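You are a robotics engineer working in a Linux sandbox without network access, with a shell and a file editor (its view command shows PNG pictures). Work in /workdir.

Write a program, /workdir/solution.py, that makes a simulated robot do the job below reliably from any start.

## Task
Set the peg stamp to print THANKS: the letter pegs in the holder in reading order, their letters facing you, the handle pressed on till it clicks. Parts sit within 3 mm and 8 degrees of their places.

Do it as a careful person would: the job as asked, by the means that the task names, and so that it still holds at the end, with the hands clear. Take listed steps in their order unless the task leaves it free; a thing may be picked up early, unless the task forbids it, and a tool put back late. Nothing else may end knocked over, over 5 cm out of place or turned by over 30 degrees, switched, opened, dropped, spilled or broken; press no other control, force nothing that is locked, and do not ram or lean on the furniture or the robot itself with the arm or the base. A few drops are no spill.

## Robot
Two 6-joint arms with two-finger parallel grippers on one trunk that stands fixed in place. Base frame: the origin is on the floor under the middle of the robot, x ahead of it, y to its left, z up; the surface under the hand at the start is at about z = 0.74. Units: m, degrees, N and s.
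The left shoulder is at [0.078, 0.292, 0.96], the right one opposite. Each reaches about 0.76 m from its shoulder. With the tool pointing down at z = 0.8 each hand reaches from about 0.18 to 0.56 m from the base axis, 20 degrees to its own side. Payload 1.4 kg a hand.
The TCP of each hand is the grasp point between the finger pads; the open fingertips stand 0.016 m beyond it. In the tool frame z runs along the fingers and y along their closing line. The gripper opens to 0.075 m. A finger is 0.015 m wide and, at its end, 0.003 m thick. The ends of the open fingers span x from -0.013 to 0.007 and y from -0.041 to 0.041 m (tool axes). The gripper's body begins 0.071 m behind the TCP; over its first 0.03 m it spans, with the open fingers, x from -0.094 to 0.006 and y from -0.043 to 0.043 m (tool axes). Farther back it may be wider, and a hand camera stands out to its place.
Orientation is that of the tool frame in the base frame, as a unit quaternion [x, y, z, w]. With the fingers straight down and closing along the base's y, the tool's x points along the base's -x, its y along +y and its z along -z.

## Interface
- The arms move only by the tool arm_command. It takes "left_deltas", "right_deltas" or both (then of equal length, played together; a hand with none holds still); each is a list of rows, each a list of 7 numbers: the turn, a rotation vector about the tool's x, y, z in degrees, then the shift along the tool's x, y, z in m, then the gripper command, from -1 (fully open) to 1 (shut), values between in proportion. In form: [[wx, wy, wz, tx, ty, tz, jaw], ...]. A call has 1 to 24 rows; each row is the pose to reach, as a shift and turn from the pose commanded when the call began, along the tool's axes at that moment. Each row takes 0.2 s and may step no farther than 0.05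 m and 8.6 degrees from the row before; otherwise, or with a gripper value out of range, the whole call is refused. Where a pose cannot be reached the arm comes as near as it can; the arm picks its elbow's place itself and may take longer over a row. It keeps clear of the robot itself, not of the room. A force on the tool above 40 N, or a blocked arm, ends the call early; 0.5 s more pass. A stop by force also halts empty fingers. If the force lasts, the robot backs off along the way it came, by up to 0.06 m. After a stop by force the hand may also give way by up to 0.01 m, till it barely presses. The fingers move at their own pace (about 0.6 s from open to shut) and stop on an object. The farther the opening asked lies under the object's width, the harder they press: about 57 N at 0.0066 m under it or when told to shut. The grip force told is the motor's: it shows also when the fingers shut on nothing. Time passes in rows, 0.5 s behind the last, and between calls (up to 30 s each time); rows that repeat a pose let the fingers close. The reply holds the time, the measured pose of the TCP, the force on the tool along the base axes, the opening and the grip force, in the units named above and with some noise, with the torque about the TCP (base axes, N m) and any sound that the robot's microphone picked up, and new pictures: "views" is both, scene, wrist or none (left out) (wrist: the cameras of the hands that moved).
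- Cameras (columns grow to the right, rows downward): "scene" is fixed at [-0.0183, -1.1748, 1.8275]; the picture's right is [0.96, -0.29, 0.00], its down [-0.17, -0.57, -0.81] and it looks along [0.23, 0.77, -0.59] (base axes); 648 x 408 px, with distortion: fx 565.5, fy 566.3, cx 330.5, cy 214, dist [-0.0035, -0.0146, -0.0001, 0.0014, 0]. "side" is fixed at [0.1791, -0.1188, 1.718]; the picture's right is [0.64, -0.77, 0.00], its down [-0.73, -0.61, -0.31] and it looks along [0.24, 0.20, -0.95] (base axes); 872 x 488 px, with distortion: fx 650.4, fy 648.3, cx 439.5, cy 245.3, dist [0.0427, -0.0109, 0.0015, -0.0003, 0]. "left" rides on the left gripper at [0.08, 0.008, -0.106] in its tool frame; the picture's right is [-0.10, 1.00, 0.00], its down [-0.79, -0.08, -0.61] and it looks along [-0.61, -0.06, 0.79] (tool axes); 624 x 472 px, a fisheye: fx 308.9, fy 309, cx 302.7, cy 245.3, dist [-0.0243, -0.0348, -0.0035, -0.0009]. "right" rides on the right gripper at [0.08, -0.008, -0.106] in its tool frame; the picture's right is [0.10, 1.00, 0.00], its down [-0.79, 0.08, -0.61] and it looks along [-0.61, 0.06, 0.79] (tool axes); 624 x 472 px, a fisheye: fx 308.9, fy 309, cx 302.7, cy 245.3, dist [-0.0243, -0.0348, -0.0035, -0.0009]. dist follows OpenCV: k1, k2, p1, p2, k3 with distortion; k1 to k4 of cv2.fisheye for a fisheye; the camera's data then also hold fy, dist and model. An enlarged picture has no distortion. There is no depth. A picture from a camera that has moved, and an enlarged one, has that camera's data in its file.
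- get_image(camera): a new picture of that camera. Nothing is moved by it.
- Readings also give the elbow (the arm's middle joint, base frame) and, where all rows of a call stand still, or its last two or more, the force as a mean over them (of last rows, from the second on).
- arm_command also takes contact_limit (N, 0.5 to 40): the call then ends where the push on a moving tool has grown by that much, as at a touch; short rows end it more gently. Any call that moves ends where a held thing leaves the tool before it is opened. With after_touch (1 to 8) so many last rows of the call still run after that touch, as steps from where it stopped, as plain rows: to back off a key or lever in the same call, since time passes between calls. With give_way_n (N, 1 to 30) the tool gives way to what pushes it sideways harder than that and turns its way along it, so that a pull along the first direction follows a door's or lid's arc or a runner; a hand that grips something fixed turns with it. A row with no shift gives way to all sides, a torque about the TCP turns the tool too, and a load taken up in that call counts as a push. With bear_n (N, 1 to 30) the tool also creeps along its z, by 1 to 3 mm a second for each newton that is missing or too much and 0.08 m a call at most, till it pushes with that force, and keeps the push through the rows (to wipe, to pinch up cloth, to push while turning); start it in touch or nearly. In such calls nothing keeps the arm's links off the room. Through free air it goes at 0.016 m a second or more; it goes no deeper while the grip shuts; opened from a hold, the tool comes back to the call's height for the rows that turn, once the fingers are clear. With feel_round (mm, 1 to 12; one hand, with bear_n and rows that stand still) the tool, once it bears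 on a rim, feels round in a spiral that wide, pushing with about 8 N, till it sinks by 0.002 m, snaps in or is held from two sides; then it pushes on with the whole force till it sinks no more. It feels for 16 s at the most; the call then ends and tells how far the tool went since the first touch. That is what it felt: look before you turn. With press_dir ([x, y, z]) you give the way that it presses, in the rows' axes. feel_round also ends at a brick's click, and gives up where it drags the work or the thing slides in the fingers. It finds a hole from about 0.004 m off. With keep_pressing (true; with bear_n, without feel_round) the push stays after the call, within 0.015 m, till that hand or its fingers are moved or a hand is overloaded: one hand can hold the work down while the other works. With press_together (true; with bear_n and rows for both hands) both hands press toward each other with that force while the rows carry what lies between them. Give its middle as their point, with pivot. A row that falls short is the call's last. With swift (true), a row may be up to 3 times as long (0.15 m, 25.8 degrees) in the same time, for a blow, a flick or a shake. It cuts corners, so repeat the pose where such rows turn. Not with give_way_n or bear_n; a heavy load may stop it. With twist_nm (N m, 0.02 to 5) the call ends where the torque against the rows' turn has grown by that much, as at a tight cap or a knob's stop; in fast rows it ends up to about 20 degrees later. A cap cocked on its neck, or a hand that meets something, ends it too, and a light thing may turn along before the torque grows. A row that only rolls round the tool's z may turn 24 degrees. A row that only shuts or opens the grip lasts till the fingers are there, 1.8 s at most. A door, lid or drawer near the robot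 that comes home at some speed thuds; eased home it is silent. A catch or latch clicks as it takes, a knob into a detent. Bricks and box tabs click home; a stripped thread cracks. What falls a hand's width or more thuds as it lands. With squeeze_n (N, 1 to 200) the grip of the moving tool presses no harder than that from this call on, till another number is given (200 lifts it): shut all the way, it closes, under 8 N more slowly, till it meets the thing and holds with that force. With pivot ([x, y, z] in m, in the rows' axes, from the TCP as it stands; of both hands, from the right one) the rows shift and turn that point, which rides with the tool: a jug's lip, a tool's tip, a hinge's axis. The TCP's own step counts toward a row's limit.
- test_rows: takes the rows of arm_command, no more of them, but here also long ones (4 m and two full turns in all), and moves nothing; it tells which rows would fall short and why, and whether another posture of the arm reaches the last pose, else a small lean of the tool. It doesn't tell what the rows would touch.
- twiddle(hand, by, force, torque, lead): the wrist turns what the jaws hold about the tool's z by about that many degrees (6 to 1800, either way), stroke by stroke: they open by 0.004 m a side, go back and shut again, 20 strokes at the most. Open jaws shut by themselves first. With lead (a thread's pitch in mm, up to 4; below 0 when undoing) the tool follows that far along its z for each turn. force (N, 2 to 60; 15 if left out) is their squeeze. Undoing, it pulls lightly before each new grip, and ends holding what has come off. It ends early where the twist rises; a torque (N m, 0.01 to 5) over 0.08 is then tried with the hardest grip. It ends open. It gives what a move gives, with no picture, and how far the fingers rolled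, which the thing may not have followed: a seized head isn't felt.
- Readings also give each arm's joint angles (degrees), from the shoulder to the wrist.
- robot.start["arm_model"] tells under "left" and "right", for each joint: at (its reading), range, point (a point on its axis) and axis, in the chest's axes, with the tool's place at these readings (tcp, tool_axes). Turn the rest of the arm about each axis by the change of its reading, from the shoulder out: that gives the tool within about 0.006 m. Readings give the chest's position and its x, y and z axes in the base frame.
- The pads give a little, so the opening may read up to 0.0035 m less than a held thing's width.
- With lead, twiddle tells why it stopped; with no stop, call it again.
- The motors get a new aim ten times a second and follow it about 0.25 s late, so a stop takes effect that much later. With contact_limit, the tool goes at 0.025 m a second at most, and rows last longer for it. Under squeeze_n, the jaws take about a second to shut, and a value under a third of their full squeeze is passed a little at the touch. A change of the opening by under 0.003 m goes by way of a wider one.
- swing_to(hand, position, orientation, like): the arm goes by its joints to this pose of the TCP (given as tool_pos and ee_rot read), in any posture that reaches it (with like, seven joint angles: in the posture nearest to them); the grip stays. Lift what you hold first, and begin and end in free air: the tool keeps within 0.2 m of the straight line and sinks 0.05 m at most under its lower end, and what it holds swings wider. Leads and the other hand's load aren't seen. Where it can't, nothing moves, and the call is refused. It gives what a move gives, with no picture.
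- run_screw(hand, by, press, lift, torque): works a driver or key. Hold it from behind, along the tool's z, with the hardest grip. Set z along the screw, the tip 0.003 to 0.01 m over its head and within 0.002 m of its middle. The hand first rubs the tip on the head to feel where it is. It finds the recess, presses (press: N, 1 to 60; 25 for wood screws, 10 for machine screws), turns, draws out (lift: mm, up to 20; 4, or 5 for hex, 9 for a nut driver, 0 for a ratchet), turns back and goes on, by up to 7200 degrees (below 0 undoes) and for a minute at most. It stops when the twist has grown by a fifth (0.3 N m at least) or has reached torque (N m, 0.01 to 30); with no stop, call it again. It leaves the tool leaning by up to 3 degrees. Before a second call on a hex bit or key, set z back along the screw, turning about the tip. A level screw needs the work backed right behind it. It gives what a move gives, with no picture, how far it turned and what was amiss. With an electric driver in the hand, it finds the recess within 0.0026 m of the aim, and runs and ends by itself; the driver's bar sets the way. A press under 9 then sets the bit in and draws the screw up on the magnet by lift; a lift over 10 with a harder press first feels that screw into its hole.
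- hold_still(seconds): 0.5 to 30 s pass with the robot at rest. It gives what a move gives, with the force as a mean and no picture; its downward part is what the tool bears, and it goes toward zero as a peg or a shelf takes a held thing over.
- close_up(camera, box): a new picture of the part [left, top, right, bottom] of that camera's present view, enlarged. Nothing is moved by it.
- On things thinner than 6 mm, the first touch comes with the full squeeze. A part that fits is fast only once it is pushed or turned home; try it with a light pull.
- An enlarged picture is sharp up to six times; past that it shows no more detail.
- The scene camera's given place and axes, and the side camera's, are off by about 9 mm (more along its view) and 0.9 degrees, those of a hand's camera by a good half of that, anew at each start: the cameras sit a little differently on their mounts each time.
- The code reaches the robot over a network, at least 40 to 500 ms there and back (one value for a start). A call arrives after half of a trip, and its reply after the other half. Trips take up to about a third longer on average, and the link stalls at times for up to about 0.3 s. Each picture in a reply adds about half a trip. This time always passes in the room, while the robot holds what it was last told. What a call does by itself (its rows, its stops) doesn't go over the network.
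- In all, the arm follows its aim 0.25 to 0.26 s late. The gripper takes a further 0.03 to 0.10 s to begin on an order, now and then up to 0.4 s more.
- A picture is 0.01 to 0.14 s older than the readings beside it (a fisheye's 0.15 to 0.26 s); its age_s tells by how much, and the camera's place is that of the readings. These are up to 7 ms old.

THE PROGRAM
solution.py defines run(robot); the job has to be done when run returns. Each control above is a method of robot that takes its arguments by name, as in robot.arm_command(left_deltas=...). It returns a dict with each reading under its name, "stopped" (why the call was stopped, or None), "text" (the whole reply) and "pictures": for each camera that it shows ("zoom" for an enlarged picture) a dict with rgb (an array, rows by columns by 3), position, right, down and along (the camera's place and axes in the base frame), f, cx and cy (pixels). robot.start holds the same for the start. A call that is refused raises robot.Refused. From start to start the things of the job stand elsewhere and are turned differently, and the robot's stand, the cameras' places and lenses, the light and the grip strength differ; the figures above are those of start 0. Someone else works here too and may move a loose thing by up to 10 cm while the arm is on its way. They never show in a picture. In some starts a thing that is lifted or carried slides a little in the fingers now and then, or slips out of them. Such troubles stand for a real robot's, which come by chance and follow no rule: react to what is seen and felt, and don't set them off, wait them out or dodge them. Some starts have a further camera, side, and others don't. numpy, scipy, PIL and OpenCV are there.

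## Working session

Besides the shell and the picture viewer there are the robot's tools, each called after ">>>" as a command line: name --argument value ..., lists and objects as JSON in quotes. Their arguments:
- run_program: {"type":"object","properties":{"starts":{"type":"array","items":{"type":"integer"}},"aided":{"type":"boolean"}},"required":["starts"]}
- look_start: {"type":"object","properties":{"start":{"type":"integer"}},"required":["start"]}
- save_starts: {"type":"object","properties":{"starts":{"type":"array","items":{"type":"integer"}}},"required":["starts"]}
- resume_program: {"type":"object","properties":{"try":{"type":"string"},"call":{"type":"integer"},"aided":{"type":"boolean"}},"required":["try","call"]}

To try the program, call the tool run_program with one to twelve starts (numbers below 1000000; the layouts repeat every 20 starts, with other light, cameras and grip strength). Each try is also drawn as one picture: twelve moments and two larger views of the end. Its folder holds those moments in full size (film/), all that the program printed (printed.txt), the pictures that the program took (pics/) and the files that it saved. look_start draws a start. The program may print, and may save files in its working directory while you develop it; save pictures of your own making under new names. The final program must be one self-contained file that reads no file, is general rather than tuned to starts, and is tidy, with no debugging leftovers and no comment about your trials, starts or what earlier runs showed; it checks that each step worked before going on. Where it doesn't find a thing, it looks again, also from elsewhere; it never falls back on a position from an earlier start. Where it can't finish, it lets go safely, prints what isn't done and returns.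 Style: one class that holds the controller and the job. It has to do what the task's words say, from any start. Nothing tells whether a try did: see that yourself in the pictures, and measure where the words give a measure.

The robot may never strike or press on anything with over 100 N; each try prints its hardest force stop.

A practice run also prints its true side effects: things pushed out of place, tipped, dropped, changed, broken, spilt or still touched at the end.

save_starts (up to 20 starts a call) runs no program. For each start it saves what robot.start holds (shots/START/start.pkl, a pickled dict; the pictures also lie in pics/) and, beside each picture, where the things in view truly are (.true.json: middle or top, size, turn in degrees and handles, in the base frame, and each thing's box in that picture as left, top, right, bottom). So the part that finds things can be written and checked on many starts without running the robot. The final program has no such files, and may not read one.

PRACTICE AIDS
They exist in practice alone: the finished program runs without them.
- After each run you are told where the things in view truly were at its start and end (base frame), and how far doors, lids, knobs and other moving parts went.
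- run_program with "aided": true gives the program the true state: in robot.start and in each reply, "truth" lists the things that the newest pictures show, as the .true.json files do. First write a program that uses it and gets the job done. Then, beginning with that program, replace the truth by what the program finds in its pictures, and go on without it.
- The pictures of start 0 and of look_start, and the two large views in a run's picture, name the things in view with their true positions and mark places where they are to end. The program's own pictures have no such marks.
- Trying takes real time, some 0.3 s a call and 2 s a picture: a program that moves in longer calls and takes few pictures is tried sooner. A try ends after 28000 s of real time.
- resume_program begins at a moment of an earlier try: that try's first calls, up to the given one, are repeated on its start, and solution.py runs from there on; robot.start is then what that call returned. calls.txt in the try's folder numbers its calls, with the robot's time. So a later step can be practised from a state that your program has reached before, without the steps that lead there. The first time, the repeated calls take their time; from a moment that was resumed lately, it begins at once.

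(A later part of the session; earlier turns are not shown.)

```bash
cd /workdir && wc -l p/*.py && cat p/a_geometry.py p/b_shapes.py
```

```text
  168 p/a_geometry.py
  188 p/b_shapes.py
  292 p/c_vision.py
  388 p/d_robot.py
  101 p/e_find.py
   65 p/f_plan.py
  217 p/g_handle.py
   62 p/h_job.py
 1481 total
"""Sets the peg stamp to THANKS and presses its handle on.

Both wrist cameras first look at the holder from several sides, which gives the arms' joint and camera errors
and shows where everything lies. Each part is then measured by fitting its outline to enlarged pictures, moved
in as few grasps as reach and room allow, steered into its place by sight, and checked there.
"""
import itertools
from types import SimpleNamespace

import cv2
import numpy as np
from scipy import ndimage
from scipy.optimize import least_squares
from scipy.spatial import ConvexHull
from scipy.spatial.transform import Rotation
from scipy.special import expit

MM = 1e-3
DEG = np.pi / 180
TABLE = 0.74
UP = np.array([0.0, 0.0, 1.0])
WORD = "THANKS"


# ---------------------------------------------------------------- poses (4 x 4 matrices, also stacked)

def norm(v):
    return np.linalg.norm(v, axis=-1)


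def unit(v):
    return v / (norm(v)[..., None] + 1e-12)


def shift(x, y=None, z=None):
    v = np.asarray(x, float) if y is None else np.stack(np.broadcast_arrays(x, y, z), -1)
    pose = np.tile(np.eye(4), v.shape[:-1] + (1, 1))
    pose[..., :3, 3] = v
    return pose


def turn(axis, angle):
    angle = np.asarray(angle, float)
    i, j = (axis + 1) % 3, (axis + 2) % 3
    pose = np.tile(np.eye(4), angle.shape + (1, 1))
    pose[..., i, i] = pose[..., j, j] = np.cos(angle)
    pose[..., j, i], pose[..., i, j] = np.sin(angle), -np.sin(angle)
    return pose


def screw(x):
    """The pose with rotation vector x[:3] and shift x[3:]."""
    x = np.asarray(x, float)
    pose = shift(x[..., 3:])
    pose[..., :3, :3] = Rotation.from_rotvec(x[..., :3].reshape(-1, 3)).as_matrix().reshape(x.shape[:-1] + (3, 3))
    return pose


def unscrew(pose):
    turns = Rotation.from_matrix(pose[..., :3, :3].reshape(-1, 3, 3)).as_rotvec()
    return np.concatenate([turns.reshape(pose.shape[:-2] + (3,)), pose[..., :3, 3]], -1)


def inverse(pose):
    back = np.zeros_like(pose)
    back[..., :3, :3] = np.swapaxes(pose[..., :3, :3], -1, -2)
    back[..., :3, 3:] = -back[..., :3, :3] @ pose[..., :3, 3:]
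    back[..., 3, 3] = 1
    return back


def place(pose, points):
    """Points (n x 3) given in the frame of a pose, in the frame around it."""
    return points @ np.swapaxes(pose[..., :3, :3], -1, -2) + pose[..., None, :3, 3]


def apart(a, b):
    """Distance and angle between two poses."""
    step = unscrew(inverse(a) @ b)
    return norm(step[..., 3:]), norm(step[..., :3])


def between(a, b, count=40):
    """The straight way from one pose to another."""
    return a @ screw(np.linspace(0, 1, count)[:, None] * unscrew(inverse(a) @ b))


def grid(*axes):
    return np.array(list(itertools.product(*axes)), float)


def spread(degrees, millimetres):
    """Covariance of a screw from the standard deviations of its turn and shift."""
    return np.diag(np.r_[np.ones(3) * degrees * DEG, np.ones(3) * millimetres * MM] ** 2)


def spread_along(pose, direction, millimetres):
    """Covariance of a pose's screw for a shift along a direction of the frame around it."""
    step = np.r_[0, 0, 0, millimetres * MM * unit(direction) @ pose[:3, :3]]
    return np.outer(step, step)


# ---------------------------------------------------------------- the arms

SIDES = {"left": 1.0, "right": -1.0}
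JOINT_LOW = np.array([-148, -88, 24, -88, 2, -118]) * DEG
JOINT_HIGH = np.array([173, 118, 175, 88, 178, 118]) * DEG
JOINT_LAG = np.array([0.14, 0.4, 0.25, 0.18, 0.24, 0.22]) * DEG
JOINT_PLAY = np.array([0.1, 0.04, 0.04, 0.04, 0.04, 0.04]) * DEG
LINK_MASSES = [(1, 1.4, [0, 0, 0.13]), (2, 1.0, [0.12, 0, 0.05]), (3, 0.45, [0, 0, -0.05]),
               (4, 0.35, [0, 0, 0]), (5, 0.6, [0, 0, -0.08])]
DOWN = np.diag([-1.0, 1.0, -1.0, 1.0])
WRIST_TO_TOOL = shift(-0.044, 0, -0.1663) @ DOWN
WIDEST = 75 * MM

# An arm's errors: six joint offsets, six sags per N m, and the screw of its camera's mount.
ERROR_MEAN = np.r_[np.zeros(6), np.array([0, 0.07, -0.13, 0.55, 0.45, 0]) * DEG, np.zeros(6)]
ERROR_SPREAD = np.r_[np.array([1.5, 1.5, 1.5, 3, 3, 3, 0.01, 0.1, 0.1, 0.3, 0.3, 0.01, 0.5, 0.5, 0.5]) * DEG,
                     np.array([5, 5, 10]) * MM]


def links(side, q):
    """The frames of the six links, and that of the tool."""
    base = shift(0.06, 0.3 * side, 0.96) @ turn(2, -side * q[..., 0])
    upper = base @ shift(0.02, 0, 0) @ turn(1, q[..., 1])
    fore = upper @ shift(0, 0, 0.264) @ turn(1, q[..., 2] - np.pi / 2)
    knuckle = fore @ shift(0.245, 0, 0.06) @ turn(1, q[..., 3] - np.pi / 2)
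    wrist = knuckle @ shift(0, 0, -0.074) @ turn(0, side * (q[..., 4] - np.pi / 2))
    hand = wrist @ turn(2, side * q[..., 5])
    return base, upper, fore, knuckle, wrist, hand, hand @ WRIST_TO_TOOL


def solve(side, tool):
    """Joint angles for a pose of the tool; out of reach, the elbow comes out stretched and beyond its limit."""
    hand = tool @ inverse(WRIST_TO_TOOL)
    wrist = hand[..., :3, 3] - [0.06, 0.3 * side, 0.96]
    yaw = np.arctan2(wrist[..., 1], wrist[..., 0])
    axes = turn(2, -yaw) @ hand
    pitch = np.arctan2(axes[..., 0, 2], axes[..., 2, 2])
    lean = -np.arcsin(np.clip(axes[..., 1, 2], -1, 1))
    roll = np.arctan2(axes[..., 1, 0], axes[..., 1, 1])
    out = np.hypot(wrist[..., 0], wrist[..., 1]) - 0.02 + 0.074 * np.sin(pitch)
    high = wrist[..., 2] + 0.074 * np.cos(pitch)
    upper, fore = 0.264, np.hypot(0.245, 0.06)
    cosine = (out ** 2 + high ** 2 - upper ** 2 - fore ** 2) / (2 * upper * fore)
    bend = np.arccos(np.clip(cosine, -1, 1))
    shoulder = np.arctan2(out, high) - np.arctan2(fore * np.sin(bend), upper + fore * np.cos(bend))
    elbow = bend + np.arctan2(0.06, 0.245)
    q = [-side * yaw, shoulder, elbow, pitch - shoulder - elbow + np.pi, side * lean + np.pi / 2, side * roll]
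    return np.stack(q, -1)


def joint_errors(side, q, errors):
    """What the joints truly stand beyond their readings: offsets and the sag under the links' weight."""
    frames = links(side, q)
    torques = []
    for joint, (axis, sign) in enumerate(zip((2, 1, 1, 1, 0, 2), (-side, 1, 1, 1, side, side))):
        moment = sum(mass * (frames[link][..., :3, :] @ np.r_[middle, 1] - frames[joint][..., :3, 3])
                     for link, mass, middle in LINK_MASSES if link >= joint)
        torques.append(sign * (np.cross(moment, -9.81 * UP) * frames[joint][..., :3, axis]).sum(-1))
    return errors[:6] + errors[6:12] * np.stack(torques, -1)


def pointing(yaw, pitch, roll):
    """The tool pointing down, leaned ahead by pitch towards yaw and rolled about itself (degrees)."""
    return turn(2, yaw * DEG) @ turn(1, -pitch * DEG) @ turn(2, roll * DEG) @ DOWN


# ---------------------------------------------------------------- shapes (given in mm, kept in m)

def barrel(profile):
    """Corners of a turned body from (height, radius) pairs."""
    return np.array([[radius * np.cos(a), radius * np.sin(a), z]
                     for z, radius in profile for a in np.arange(16) * np.pi / 8])


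def stack_planes(pieces):
    """The planes of convex pieces as one array, short lists filled up with their last plane."""
    most = max(map(len, pieces))
    return np.array([np.r_[planes, np.repeat(planes[-1:], most - len(planes), 0)] for planes in pieces])


def edge_samples(a, b, normal, other, rounding, step):
    """Rows of point, tangent, the normals of both faces, edge radius and weight."""
    count = max(1, round(norm(b - a) / step))
    return [np.r_[(a + (b - a) * (k + 0.5) / count) * MM, unit(b - a), normal, other, rounding * MM,
                  norm(b - a) / count / step] for k in range(count)]


def make_shape(colour, pieces, step, marks=(), spots=(), covers=""):
    """A body of convex pieces (corners, edge radius), with printed lines (a, b, normal) and coloured spots.

    covers names the colours of things that may hide some of it before they are known.
    """
    planes, edges = [], []
    for corners, rounding in pieces:
        hull = ConvexHull(corners)
        faces = hull.equations
        planes.append(faces[np.unique(faces.round(5), axis=0, return_index=True)[1]] * [1, 1, 1, MM])
        for face, k in itertools.product(range(len(faces)), range(3)):
            beside = hull.neighbors[face, k]
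            if beside > face and faces[face, :3] @ faces[beside, :3] < 0.99999:
                a, b = corners[np.delete(hull.simplices[face], k)]
                edges += edge_samples(a, b, faces[face, :3], faces[beside, :3], rounding, step)
    planes, edges = stack_planes(planes), np.array(edges)
    for near, far in ((6, 9), (9, 6)):
        probes = edges[:, :3] + 0.1 * MM * (edges[:, near:near + 3] - 0.3 * edges[:, far:far + 3])
        edges = edges[~((planes[..., :3] @ probes.T + planes[..., 3:]).max(1) < 0).any(0)]
    for a, b, normal in marks:
        edges = np.r_[edges, edge_samples(np.array(a), np.array(b), normal, normal, 0, step)]
    corners = np.concatenate([corners for corners, _ in pieces]) * MM
    boxes = np.array([[c.min(0), c.max(0)] for c, _ in pieces]) * MM
    return SimpleNamespace(colour=colour, planes=planes, edges=edges, corners=corners, boxes=boxes, covers=covers,
                           spots=[(name, points * MM) for name, points in spots])


def holder_shape():
    """The holder in its cradle: origin on the table, the row of sockets along y, the label facing -x."""
    pieces = [(grid([-13.35, 13.35], [-79, 79], [7.6, 28]), 1.2), (grid([-18.95, 18.95], [-84.55, 84.55], [0.15, 3.75]), 0.5)]
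    for end in (-1, 1):
        pieces.append((grid([-18.95, 18.95], [end * 79.8, end * 84.55], [0.15, 16.2]), 0.5))
        pieces.append((grid([-11.95, 11.95], [end * 83, end * 106.5], [0.15, 3.8]), 0.5))
        pieces += [(grid([side * 14.1, side * 18.95], [end * 45, end * 84.55], [0.15, 16.2]), 0.5) for side in (-1, 1)]
    label = [(-13.5, -25.1, 17.5), (-13.5, 25.1, 17.5), (-13.5, 25.1, 26.1), (-13.5, -25.1, 26.1)]
    return make_shape("holder", pieces, 2.5, [(label[k - 1], label[k], (-1, 0, 0)) for k in range(4)],
                      covers="wood knob")


def board_shape(length, width, height):
    """A rack or the handle's rest: origin on the table, long along y."""
    return make_shape("brown", [(grid([-width / 2, width / 2], [-length / 2, length / 2], [0, height]), 0.8)], 5,
                      spots=[("brown", grid([-width / 3, width / 3], np.linspace(-0.45, 0.45, 6) * length, [height]))])


def grasps_at(point, pad, width, play, spins, leans, cost=0.0, frame=np.eye(4)):
    """Grasps that put a spot of the pads on a point, spun about the frame's z and leaned about the closing line."""
    return [SimpleNamespace(pose=shift(np.array(point) * MM) @ frame @ pointing(spin, lean, 0) @ shift(np.array(pad) * -MM),
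                            width=width * MM, opening=(width + play) * MM, cost=cost + min(abs(lean) / 60, 1) ** 2)
            for spin in spins for lean in leans]


def peg_shape(letter):
    """A peg: origin in the middle of its coloured body, the dark foot below, the side letter facing -x."""
    shape = make_shape(letter, [(grid([-8, 8], [-8, 8], [-18.5, 18.4]), 0.7)], 1.5,
                       spots=[(letter, grid([-5, 5], [-5, 5], [-15, -7.5, 0, 7.5, 15]))])
    shape.skin = np.r_[grid([-8, 0, 8], [-8, 0, 8], [-18.4, -6, 6, 18.4]), grid([-5.5, 5.5], [-5.5, 5.5], [-23.6])] * MM
    shape.boxes[0, 0, 2] = -23.6 * MM
    shape.rests = [UP, *np.eye(3)[:2], *-np.eye(3)]
    shape.sign = SimpleNamespace(colour=letter, size=18 * MM, heights=(12 * MM, 30 * MM), at=np.zeros(3),
                                 halo=barrel([(-14, 15), (0, 15), (14, 15)])[::2] * MM)
    shape.seats = shift(0, (50 - 20 * WORD.index(letter)) * MM, 29.6 * MM)[None]
    shape.hover, shape.mouth, shape.entered, shape.release = np.array([52, 21, 13.5, 10]) * MM
    shape.grasps = []
    for spins, cost in (((-90, 90), 0), ((0, 180), 0.5)):
        shape.grasps += grasps_at([0, 0, 14.4], [0, 0, 10], 16, 12, spins, range(-30, 31, 10), cost)
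        shape.grasps += grasps_at([0, 0, 9.4], [1, 0, 13], 16, 12, spins, (-54, -48, -42, -36, 40, 48, 56, 64, 90), cost)
    return shape


def handle_shape():
    """The handle: origin between the soles of its legs, the bar along y, the knob up, the pins down."""
    pieces = [(grid([-10.8, 10.8], [-79, 79], [22, 31.1]), 1.0),
              (barrel([(30.5, 9.1), (49.4, 8.25)]), 0),
              (barrel([(49.4, 8.25), (62.7, 14.8), (70.8, 14.5), (73.2, 12.8), (75.2, 8)]), 0)]
    pieces += [(grid([-11, 11], [end * 62.1, end * 78.2], [0, 23]), 1.0) for end in (-1, 1)]
    wood = np.r_[grid([-8, 8], np.linspace(-75, 75, 7), [27]), grid([-8, 8], [-70, 70], [3, 13])]
    knob = np.r_[grid([-8, 8], [-8, 8], [66]), grid([0], [0], [42, 52, 72])]
    shape = make_shape("wood knob", pieces, 2.5, spots=[("wood", wood), ("knob", knob)])
    shape.skin = np.r_[grid([-11, 11], np.linspace(-79, 79, 15), [22, 31.1]), grid([-11, 11], [-78, -62, 62, 78], [0, 11]),
                       grid([0], [-70, 70], [-11]), barrel([(62.7, 14.8), (73, 13)])[::2]] * MM
    shape.boxes = np.r_[shape.boxes, [[[-2.5 * MM, y - 2.5 * MM, -11 * MM], [2.5 * MM, y + 2.5 * MM, 0]] for y in (-0.07, 0.07)]]
    shape.rests = [unit(np.array([side, 0, 0.06])) for side in (-1, 1)]
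    shape.sign = SimpleNamespace(colour="knob", size=28 * MM, heights=(18 * MM, 45 * MM, 85 * MM), at=64 * MM * UP,
                                 halo=barrel([(64, 24)]) * MM)
    shape.seats = shift(0, 0, 28 * MM) @ turn(2, np.array([0, np.pi]))
    shape.hover, shape.mouth, shape.entered, shape.release = np.array([45, 15, 6, 0]) * MM
    shape.grasps = grasps_at([0, 0, 66.5], [-1, 0, 7], 29.4, 16, (-20, 0, 20, 160, 180, 200), range(-135, 136, 15))
    shape.grasps += grasps_at([0, 0, 66.5], [-1, 0, 7], 29.4, 16, (-120, -90, -60, 60, 90, 120), range(-30, 31, 15))
    for y, face in itertools.product((-33, 33), (-90, 90)):
        shape.grasps += grasps_at([0, y, 26.5], [0, 0, 11], 9.1, 14, (-90, 90), (-20, 0, 20, 40), 1.5, turn(1, face * DEG))
    return shape


# Cuts through a finger, in the tool's frame: z, front x, back x, inner y, outer y at the front and the back.
FINGER = np.array([[16, 6.7, -3, 0, 2.55, 1], [13.5, 7, -7.35, 0, 3, 2.2], [-12, 7, -25.9, 0, 7.55, 6],
                   [-35, 7, -51.7, 2.6, 17.2, 14], [-58, 7, -92, 2.6, 28, 22]])


def gripper_shape(opening):
    """The fingers and the plate behind them, as the hand's camera sees them."""
    cuts = [np.array([[front, inner, z], [front, outer, z], [back, inner, z], [back, thin, z]])
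            for z, front, back, inner, outer, thin in FINGER]
    pieces = [((np.r_[a, b] + [0, opening / 2 / MM, 0]) * [1, side, 1], 0)
              for a, b in zip(cuts, cuts[1:]) for side in (-1, 1)]
    shape = make_shape("black", pieces + [(grid([-96, 8], [-68, 68], [-95, -55]), 0)], 2)
    shape.edges = shape.edges[shape.edges[:, 2] > -34.5 * MM]
    return shape


def hand_balls(opening):
    """Balls (x, y, z, radius) that fill the fingers, the gripper's body and its camera."""
    balls = []
    for z in (14.5, 10, 5, -1, -8, -16, -25, -35, -46):
        _, front, back, inner, outer, _ = [np.interp(-z, -FINGER[:, 0], column) for column in FINGER.T]
        radius = (outer - inner) / 2
        for x in np.linspace(back + radius, front - radius, 2 + int((front - back) / (5 + 2 * radius))):
            balls += [[x, side * (opening / 2 / MM + inner + radius), z, radius] for side in (-1, 1)]
    half = max(46, 30 + opening / 2 / MM) - 12
    balls += [[x, y, z, 16] for x, y, z in grid(np.linspace(-84, -4, 5), np.linspace(-half, half, 5), [-68])]
    balls += [[x, y, -86, 14] for x, y in grid([-84, -44, -4], [-half, 0, half])]
    balls += [[-44, 0, -120, 34], [10, 0, -125, 12], [35, 0, -125, 12], [60, 0, -125, 14], [90, 0, -121, 28]]
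    return np.array(balls) * MM


# Balls on the wrist and the forearm: link, x, y, z, radius.
ARM_BALLS = [(4, 0, 0, 0, 0.04), (4, 0.05, 0, 0, 0.036), (4, -0.05, 0, 0, 0.036), (3, 0, 0, 0, 0.045),
             (2, 0.18, 0, 0.06, 0.04), (2, 0.11, 0, 0.06, 0.04)]
HOLDER = holder_shape()
BOARDS = [board_shape(160, 56, 20), board_shape(176, 44, 18)]
PARTS = {**{letter: peg_shape(letter) for letter in WORD}, "handle": handle_shape()}


def resting(shape, pose):
    """The pose laid flat on the table if it is nearly so, else None."""
    up = max((pose[:3, :3] @ rest for rest in shape.rests), key=lambda v: v[2])
    flat = pose.copy()
    flat[:3, :3] = Rotation.from_rotvec(np.cross(up, UP)).as_matrix() @ pose[:3, :3]
    sink = place(flat, shape.skin)[:, 2].min() - TABLE
    return shift(0, 0, -sink) @ flat if up[2] > np.cos(5 * DEG) and -9 * MM < sink < 4.5 * MM else None


def keep_out(pose, *boxes):
    """A thing that is only kept clear of, from the lowest and highest corners of its boxes."""
    return SimpleNamespace(pose=pose, shape=SimpleNamespace(boxes=np.array(boxes, float)))


def clearance(points, radii, things, far=0.03):
    """The least gap, up to far, between balls (points: ... x n x 3) and the boxes of the things."""
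    flat = points.reshape(-1, 3)
    radii = np.broadcast_to(radii, points.shape[:-1]).ravel()
    gaps = np.full(len(flat), float(far))
    for thing in things:
        boxes = thing.shape.boxes
        bounds = place(thing.pose, grid(*np.c_[boxes[:, 0].min(0), boxes[:, 1].max(0)]))
        near = np.arange(len(flat))
        for axis in (2, 1, 0):
            reach = np.ptp(bounds[:, axis]) / 2 + far + radii[near]
            near = near[np.abs(flat[near, axis] - bounds[:, axis].mean()) < reach]
        local = place(inverse(thing.pose), flat[near])
        for low, high in boxes:
            beyond = np.maximum(low - local, local - high)
            gap = norm(np.maximum(beyond, 0)) + np.minimum(beyond.max(-1), 0) - radii[near]
            gaps[near] = np.minimum(gaps[near], gap)
    return gaps.reshape(points.shape[:-1]).min(-1)
```

```bash
cd /workdir && cat p/c_vision.py
```

```text
# ---------------------------------------------------------------- pictures

# Hue, its tolerance, least and most saturation, least and most brightness: logarithms against the table's white.
COLOURS = {
    "T": (28, 15, 0.24, 0.72, -1.6, 1), "H": (-80, 10, 0.33, 3, -1.8, 1), "A": (-137, 22, 0.28, 3, -1.8, 1),
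    "N": (130, 22, 0.25, 3, -1.8, 1), "K": (-46, 12, 0.4, 3, -1.1, 1), "S": (66, 16, 0.29, 3, -1.4, 1),
    "knob": (18, 16, 0.6, 3, -3, 0), "wood": (-54, 13, 0.2, 0.65, -1.2, 1), "brown": (-35, 17, 0.22, 0.9, -2.2, -0.4),
    "holder": (65, 55, 0.05, 0.42, -3, -0.45), "black": (0, 999, -1, 0.3, -4, -0.85),
    "table": (0, 999, -1, 0.12, -0.45, 1),
}
FISHEYE_EDGE = 1.03
EXACT = spread(0.01, 0.01)


def project(lens, points):
    """Pixels of points given in the camera's frame."""
    x, y, z = np.moveaxis(points, -1, 0)
    if lens.dist is None:
        scale = 1 / np.maximum(z, 1e-3)
    else:
        radius = np.hypot(x, y) + 1e-12
        angle = np.minimum(np.arctan2(radius, z), 1.3)
        scale = angle * np.polyval(np.r_[lens.dist[::-1], 1], angle ** 2) / radius
    return np.stack([lens.cx + lens.f * scale * x, lens.cy + lens.fy * scale * y], -1)


def sample(image, uv):
    """The image's values at these pixels."""
    flat = uv.reshape(-1, 2).astype(np.float32)
    padded = np.resize(flat, (len(flat) // 1024 + 1, 1024, 2))
    values = cv2.remap(image, padded, None, cv2.INTER_LINEAR, borderMode=cv2.BORDER_REPLICATE)
    return values.reshape((-1,) + image.shape[2:])[:len(flat)].reshape(uv.shape[:-1] + image.shape[2:])


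def framed(lens, points, uv):
    """Whether points (camera frame) at these pixels lie within the picture."""
    inside = (np.abs(uv - lens.size / 2) < lens.size / 2 - 4).all(-1)
    return inside & (points[..., 2] > np.cos(FISHEYE_EDGE) * norm(points))


def likeness(rgb, names):
    """From 0 to 1, how well colours (as shares of the table's white) fit one of the named ones."""
    logs = np.log(rgb)
    red, blue = logs[..., 0] - logs[..., 1], logs[..., 2] - logs[..., 1]
    hue, saturation = np.degrees(np.arctan2(blue, red)), np.hypot(red, blue)
    light = logs[..., 1] + np.maximum(np.maximum(red, blue), 0)
    best = 0
    for name in names.split():
        middle, tolerance, pale, rich, dark, bright = COLOURS[name]
        fits = expit((tolerance - np.abs((hue - middle + 180) % 360 - 180)) / 2.5)
        fits *= expit((saturation - pale) / 0.025) * expit((rich - saturation) / 0.03)
        best = np.maximum(best, fits * expit((light - dark) / 0.08) * expit((bright - light) / 0.08))
    return best


def table_white(rgb):
    """The colour of the lit table, from colours most of which are the table's; its tint from those not clipped."""
    light = rgb.mean(1)
    plain = rgb[(light > np.percentile(light, 35)) & (rgb.max(1) <= max(250, np.percentile(rgb.max(1), 42)))]
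    return np.median(plain / plain.mean(1, keepdims=True), 0) * np.percentile(light, 80)


def blocked(planes, eye, points, far=1.0, grow=0.0):
    """Whether the way from the eye to each point, drawn out to far times its length, meets a convex piece."""
    height = (planes[..., :3] @ eye + planes[..., 3] - grow)[..., None]
    slope = planes[..., :3] @ (points - eye).T
    entering = slope < 0
    reached = -height / np.where(entering, np.minimum(slope, -1e-12), np.maximum(slope, 1e-12))
    return (np.where(entering, reached, 0).max(1) < np.where(entering, far, np.minimum(reached, far)).min(1)).any(0)


def hidden(view, points, things):
    """Whether the gripper or one of the things stands between the camera and points in the base frame."""
    covered = np.zeros(len(points), bool)
    for thing in [*view.screens, *things]:
        local = place(inverse(thing.pose), np.r_[view.pose[None, :3, 3], points])
        bounds = thing.shape.corners
        middle, radius = bounds.mean(0), norm(np.ptp(bounds, axis=0))
        near = norm(np.cross(unit(local[1:] - local[0]), middle - local[0])) < radius
        covered[near] |= blocked(thing.shape.planes, local[0], local[1:][near], grow=1.5 * MM)
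    return covered


def clear_mask(view):
    """Where, in a fisheye picture at a quarter of its size, the gripper does not cover the room."""
    angles = grid(np.arange(-1.1, 1.1, 0.008), np.arange(-0.85, 0.85, 0.008))
    rays = np.c_[unit(angles) * np.sin(norm(angles))[:, None], np.cos(norm(angles))]
    uv = project(view, rays)
    free = framed(view, rays, uv) & ~hidden(view, place(view.pose, rays), [])
    mask = np.zeros(view.size[::-1] // 4, np.uint8)
    mask[tuple((uv[free, ::-1] // 4).astype(int).T)] = 1
    return cv2.erode(mask, np.ones((3, 3))).astype(np.float32)


def colours_at(view, points):
    """The colours at points of the base frame in a fisheye picture, and whether it shows them."""
    uv = project(view, place(inverse(view.pose), points))
    return sample(view.image, uv), sample(view.clear, uv / 4 - 0.4)


def vote(views, colour, points, unseen=0.0):
    """How well points have a colour in all the pictures that show them."""
    total, count = 0.3 * unseen, 0.3
    for view in views:
        rgb, shown = colours_at(view, points)
        total, count = total + shown * likeness(rgb, colour), count + shown
    return total / count


def presence(views, shape, poses, unseen=0.0):
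    """How well the pictures show the shape's colours where they would be at these poses."""
    return np.mean([vote(views, colour, place(poses, spots), unseen).mean(-1) for colour, spots in shape.spots], 0)


def best_views(views, points, count):
    """The fisheye views that show these points most fully and nearest."""
    merit = [colours_at(view, points)[1].mean() ** 2 / norm(view.pose[:3, 3] - points.mean(0)) for view in views]
    return [views[k] for k in np.argsort(merit)[::-1][:count] if merit[k] > 0]


def agreement(views, points):
    """How alike the fine pattern at these points (... x n x 3) looks in the different pictures."""
    total = squares = count = 0
    for view in views:
        grey = np.log(view.image.mean(-1))
        pattern = np.clip(cv2.GaussianBlur(grey, (0, 0), 2) - cv2.GaussianBlur(grey, (0, 0), 7), -0.15, 0.15)
        uv = project(view, place(inverse(view.pose), points))
        shown = sample(cv2.erode(view.clear, np.ones((5, 5))), uv / 4 - 0.4) > 0.5
        values = sample(pattern, uv) * shown
        total, squares, count = total + values, squares + values ** 2, count + shown
    return (total ** 2 - squares).sum(-1) / ((squares * np.maximum(count - 1, 0)).sum(-1) + 2)


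def patches(views, colour, height, width, length, yaws, count):
    """The poses of the best rectangles of a colour at a height above the table."""
    cell = 4 * MM
    xs, ys = np.arange(0.12, 0.82, cell), np.arange(-0.56, 0.56, cell)
    points = np.stack(np.meshgrid(xs, ys, [TABLE + height], indexing="ij"), -1)[:, :, 0]
    votes = vote(views, colour, points).astype(np.float32)
    half = int(np.hypot(width, length) / 2 / cell) + 5
    offsets = np.stack(np.mgrid[-half:half + 1, -half:half + 1], -1) * cell
    scores = []
    for yaw in yaws:
        beyond = (np.abs(offsets @ turn(2, yaw)[:2, :2]) - [width / 2, length / 2]).max(-1)
        inner, rim = beyond < 0, np.abs(beyond - 12 * MM) < 6 * MM
        scores.append(cv2.filter2D(votes, -1, inner / inner.sum() - rim / rim.sum(), borderType=cv2.BORDER_CONSTANT))
    best, poses = np.max(scores, 0), []
    for _ in range(count):
        i, j = np.unravel_index(best.argmax(), best.shape)
        if best[i, j] > 0.08:
            poses.append(shift(points[i, j]) @ turn(2, yaws[np.array(scores)[:, i, j].argmax()]))
            best[(np.abs(place(inverse(poses[-1]), points)[..., :2]) < [width, length * 0.6 + 0.01]).all(-1)] = 0
    return poses


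def outline(shape, pose, view, things):
    """The shape's edges that a view shows: point, tangent, outward direction, whether on the rim, weight."""
    eye = (inverse(pose) @ view.pose)[:3, 3]
    edges = shape.edges
    sight = unit(eye - edges[:, :3])
    facing = (edges[:, 6:9] * sight).sum(1), (edges[:, 9:12] * sight).sum(1)
    bend = (edges[:, 6:9] * edges[:, 9:12]).sum(1)
    rim = facing[0] * facing[1] < 0
    keep = rim | (np.minimum(*facing) > 0.15) & ((bend < 0.5) | (bend > 0.99999))
    edges, sight, bend, rim = edges[keep], sight[keep], bend[keep, None], rim[keep]
    middle = edges[:, 6:9] + edges[:, 9:12]
    outward = unit(np.cross(edges[:, 3:6], sight))
    outward *= np.where((outward * middle).sum(1) < 0, -1, 1)[:, None]
    points = edges[:, :3] + edges[:, 12:13] * (np.where(rim[:, None], outward, unit(middle)) - middle / (1 + bend))
    local = place(inverse(view.pose) @ pose, points)
    keep = framed(view, local, project(view, local)) & ~hidden(view, place(pose, points), things)
    keep &= ~blocked(shape.planes, eye, edges[:, :3] + 0.1 * MM * unit(middle))
    rim &= ~blocked(shape.planes, eye, edges[:, :3] + MM * outward, far=9.0)
    return points[keep], edges[keep, 3:6], outward[keep], rim[keep], edges[keep, 13]


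def hunt(shape, pose, views, things, doubt, random):
    """A pose, drawn from around the given one, whose rim best borders the shape's colour."""
    for scale, depth in ((1.2, 5 * MM), (0.7, 3.5 * MM), (0.4, 2.5 * MM), (0.2, 1.5 * MM)):
        steps = scale * random.multivariate_normal(np.zeros(6), doubt, 400)
        poses, contrast = pose @ screw(steps), np.zeros(len(steps))
        for view in views:
            points, _, outward, rim, _ = outline(shape, pose, view, things)
            some = np.flatnonzero(rim)[::rim.sum() * len(views) // 120 + 1]
            for side in (-1, 1):
                uv = project(view, place(inverse(view.pose) @ poses, points[some] + side * depth * outward[some]))
                contrast -= side * likeness(sample(view.image, uv), shape.colour).sum(1)
        pose = pose @ screw(steps[np.argsort(-contrast)[:5]].mean(0))
    return pose


def match(shape, pose, view, things, reach):
    """For each edge point shown, the way in pixels to the picture's edge and its slopes by the shape's screw."""
    points, tangents, outward, rim, weights = outline(shape, pose, view, things)
    if reach > 1.6 * MM:
        points, tangents, outward, weights, rim = (a[rim] for a in (points, tangents, outward, weights, rim))
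    local = inverse(view.pose) @ pose
    uv = project(view, place(local, points))
    motion = np.stack([project(view, place(local, points + 1e-6 * axis)) - uv for axis in np.eye(3)], 1) / 1e-6
    along = unit((tangents[:, None] @ motion)[:, 0])
    across = along[:, ::-1] * [1, -1]
    across *= np.where(((outward[:, None] @ motion)[:, 0] * across).sum(1) < 0, -1, 1)[:, None]
    scale = view.f / norm(local[:3, 3])
    span = max(2.0, reach * scale)
    steps = np.arange(-int(span) - 5, int(span) + 6.0)
    lines = uv[:, None] + steps[:, None] * across[:, None]
    rgb = np.mean([sample(view.image, lines + k * along[:, None]) for k in (-1.2, 0, 1.2)], 0)
    like = likeness(rgb, shape.colour)
    change, rise = (norm(tone[:, 3:-1] - tone[:, 1:-3]) for tone in (np.sqrt(rgb), rgb ** 2.2))
    before, here, after = change[:, :-2], change[:, 1:-1], change[:, 2:]
    fall = np.clip(like[:, :-6] + like[:, 1:-5] - like[:, 5:-1] - like[:, 6:], 0, 2) / 2
    trust = np.where(rim[:, None], fall + (0.03 if reach > 1.6 * MM else 0.2), 0.5)
    quality = np.minimum(here / 0.12, 1 + here) * (here >= before) * (here > after) * trust
    best = np.arange(len(uv)), np.argmax(quality * np.exp(-0.5 * (steps[3:-3] / (0.6 * span)) ** 2), 1)
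    # Lenses blur light, not grey values: the edge lies where the light itself changes fastest.
    steepest = np.argmax(rise[:, 1:-1] * (np.abs(np.arange(here.shape[1]) - best[1][:, None]) <= 2), 1)
    before, here, after = (rise[best[0], steepest + k] for k in range(3))
    peak = (before - after) / np.minimum(before - 2 * here + after, -1e-9)
    slopes = (motion @ across[..., None])[..., 0]
    weights = weights * (1 - likeness(rgb[:, len(steps) // 2 - 2], shape.covers))
    return SimpleNamespace(way=steps[3:-3][steepest] + np.clip(peak / 2, -0.5, 0.5), span=span, rim=rim,
                           slopes=np.c_[np.cross(points, slopes), slopes], quality=np.minimum(quality[best], 1),
                           weights=weights, noise=max(0.5, 0.12 * MM * scale), coloured=fall[best])


def fit(shape, pose, views, things, doubt, expected=None, slack=spread(0.25, 0.7), reaches=(5, 3, 1.5, 1, 0.7)):
    """The pose at which the shape's edges lie on those in the views.

    doubt is the covariance of the expected pose, slack that of each view's own error. The result tells the
    covariance that is left, the share of the rim that was found (score) and how much of the rim shows (seen).
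    """
    expected = pose if expected is None else expected
    count = len(views)
    prior = np.kron(np.eye(count + 1), np.linalg.inv(slack))
    prior[:6, :6] = np.linalg.inv(doubt)
    own = np.zeros((count, 6))
    for reach in reaches:
        matches = [match(shape, pose @ screw(x), view, things, reach * MM) for x, view in zip(own, views)]
        slopes = np.concatenate([np.kron(np.r_[1, pick], m.slopes) for pick, m in zip(np.eye(count), matches)])
        way, span, noise, quality, weights, rim, coloured = (
            np.concatenate([np.broadcast_to(getattr(m, name), m.way.shape) for m in matches])
            for name in ("way", "span", "noise", "quality", "weights", "rim", "coloured"))
        offset, step = np.r_[unscrew(inverse(expected) @ pose), own.ravel()], np.zeros(len(prior))
        for k in range(6):
            misses = (way - slopes @ step) / np.maximum(noise, 0.5 * span * 0.6 ** k)
            trust = 0.25 * quality * weights / (1 + misses ** 2) ** 2 / np.maximum(noise, 0.2 * span) ** 2
            information = slopes.T @ (slopes * trust[:, None]) + prior
            step = np.linalg.solve(information, slopes.T @ (trust * way) - prior @ offset)
        pose, own = pose @ screw(step[:6]), own + step[6:].reshape(-1, 6)
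    found = (np.abs(way - slopes @ step) < 2 * noise) & (quality > 0.15)
    seen = weights @ rim
    return SimpleNamespace(pose=pose, doubt=np.linalg.inv(information)[:6, :6], seen=seen,
                           score=weights @ (found & rim) / (seen + 3), coloured=weights @ (coloured * rim) / (seen + 3))


# The letters' strokes in mm, right and up from their middle.
STROKES = {
    "T": [[(-4, 4.5), (4, 4.5)], [(0, 4.5), (0, -4.6)]],
    "H": [[(-3.6, -4.6), (-3.6, 4.6)], [(3.6, -4.6), (3.6, 4.6)], [(-3.6, 0), (3.6, 0)]],
    "A": [[(-4.1, -4.6), (0, 4.8), (4.1, -4.6)], [(-2.7, -1.9), (2.7, -1.9)]],
    "N": [[(-3.6, -4.6), (-3.6, 4.6), (3.6, -4.6), (3.6, 4.6)]],
    "K": [[(-3.6, -4.6), (-3.6, 4.6)], [(3.4, 4.6), (-3.4, -1.2)], [(-1, 0.4), (4, -4.6)]],
    "S": [[(3.5, 3), (2.4, 4.3), (0, 4.6), (-2.7, 4.1), (-3.4, 2.5), (-2.5, 1), (2.6, -0.8), (3.7, -2.5), (2.8, -4.1),
           (0, -4.6), (-2.8, -4.2), (-3.9, -2.6)]],
}
PEG_TURNS = np.array([turn(2, k * np.pi / 2) @ turn(0, flip) for flip in (0, np.pi) for k in range(4)])


def letter_evidence(letter, pose, views, things):
    """For each of the eight ways to turn a peg into itself, how well the views show its two letters there."""
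    drawing = np.zeros((131, 131), np.float32)
    for stroke in STROKES[letter]:
        cv2.polylines(drawing, [np.int32(65 + 10 * np.array(stroke))], False, 1.0, 21)
    ink = cv2.GaussianBlur(drawing, (0, 0), 5)[::5, ::5].ravel()
    up, right = grid(*[np.linspace(-6.5, 6.5, 27)] * 2).T
    faces = [(np.c_[up + 0.2, -right, np.full(len(up), 18.4)], UP),
             (np.c_[np.full(len(up), -8), -right, up + 9.7], -np.eye(3)[0])]
    evidence = np.zeros(len(PEG_TURNS))
    for (k, turned), (points, normal), view in itertools.product(enumerate(pose @ PEG_TURNS), faces, views):
        facing = turned[:3, :3] @ normal @ unit(view.pose[:3, 3] - pose[:3, 3])
        if facing > 0.2:
            points = place(turned, points * MM)
            local = place(inverse(view.pose), points)
            uv = project(view, local)
            shown = framed(view, local, uv) & ~hidden(view, points, things)
            if shown.mean() > 0.5:
                logs = np.log(sample(view.image, uv[shown]))
                seen = np.clip(norm(logs - np.median(logs, 0)) / 0.7, 0, 1)
                evidence[k] += min(1, 2.5 * facing) * (ink[shown] @ (2 * seen - ink[shown])) / (ink @ ink)
    return evidence
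```

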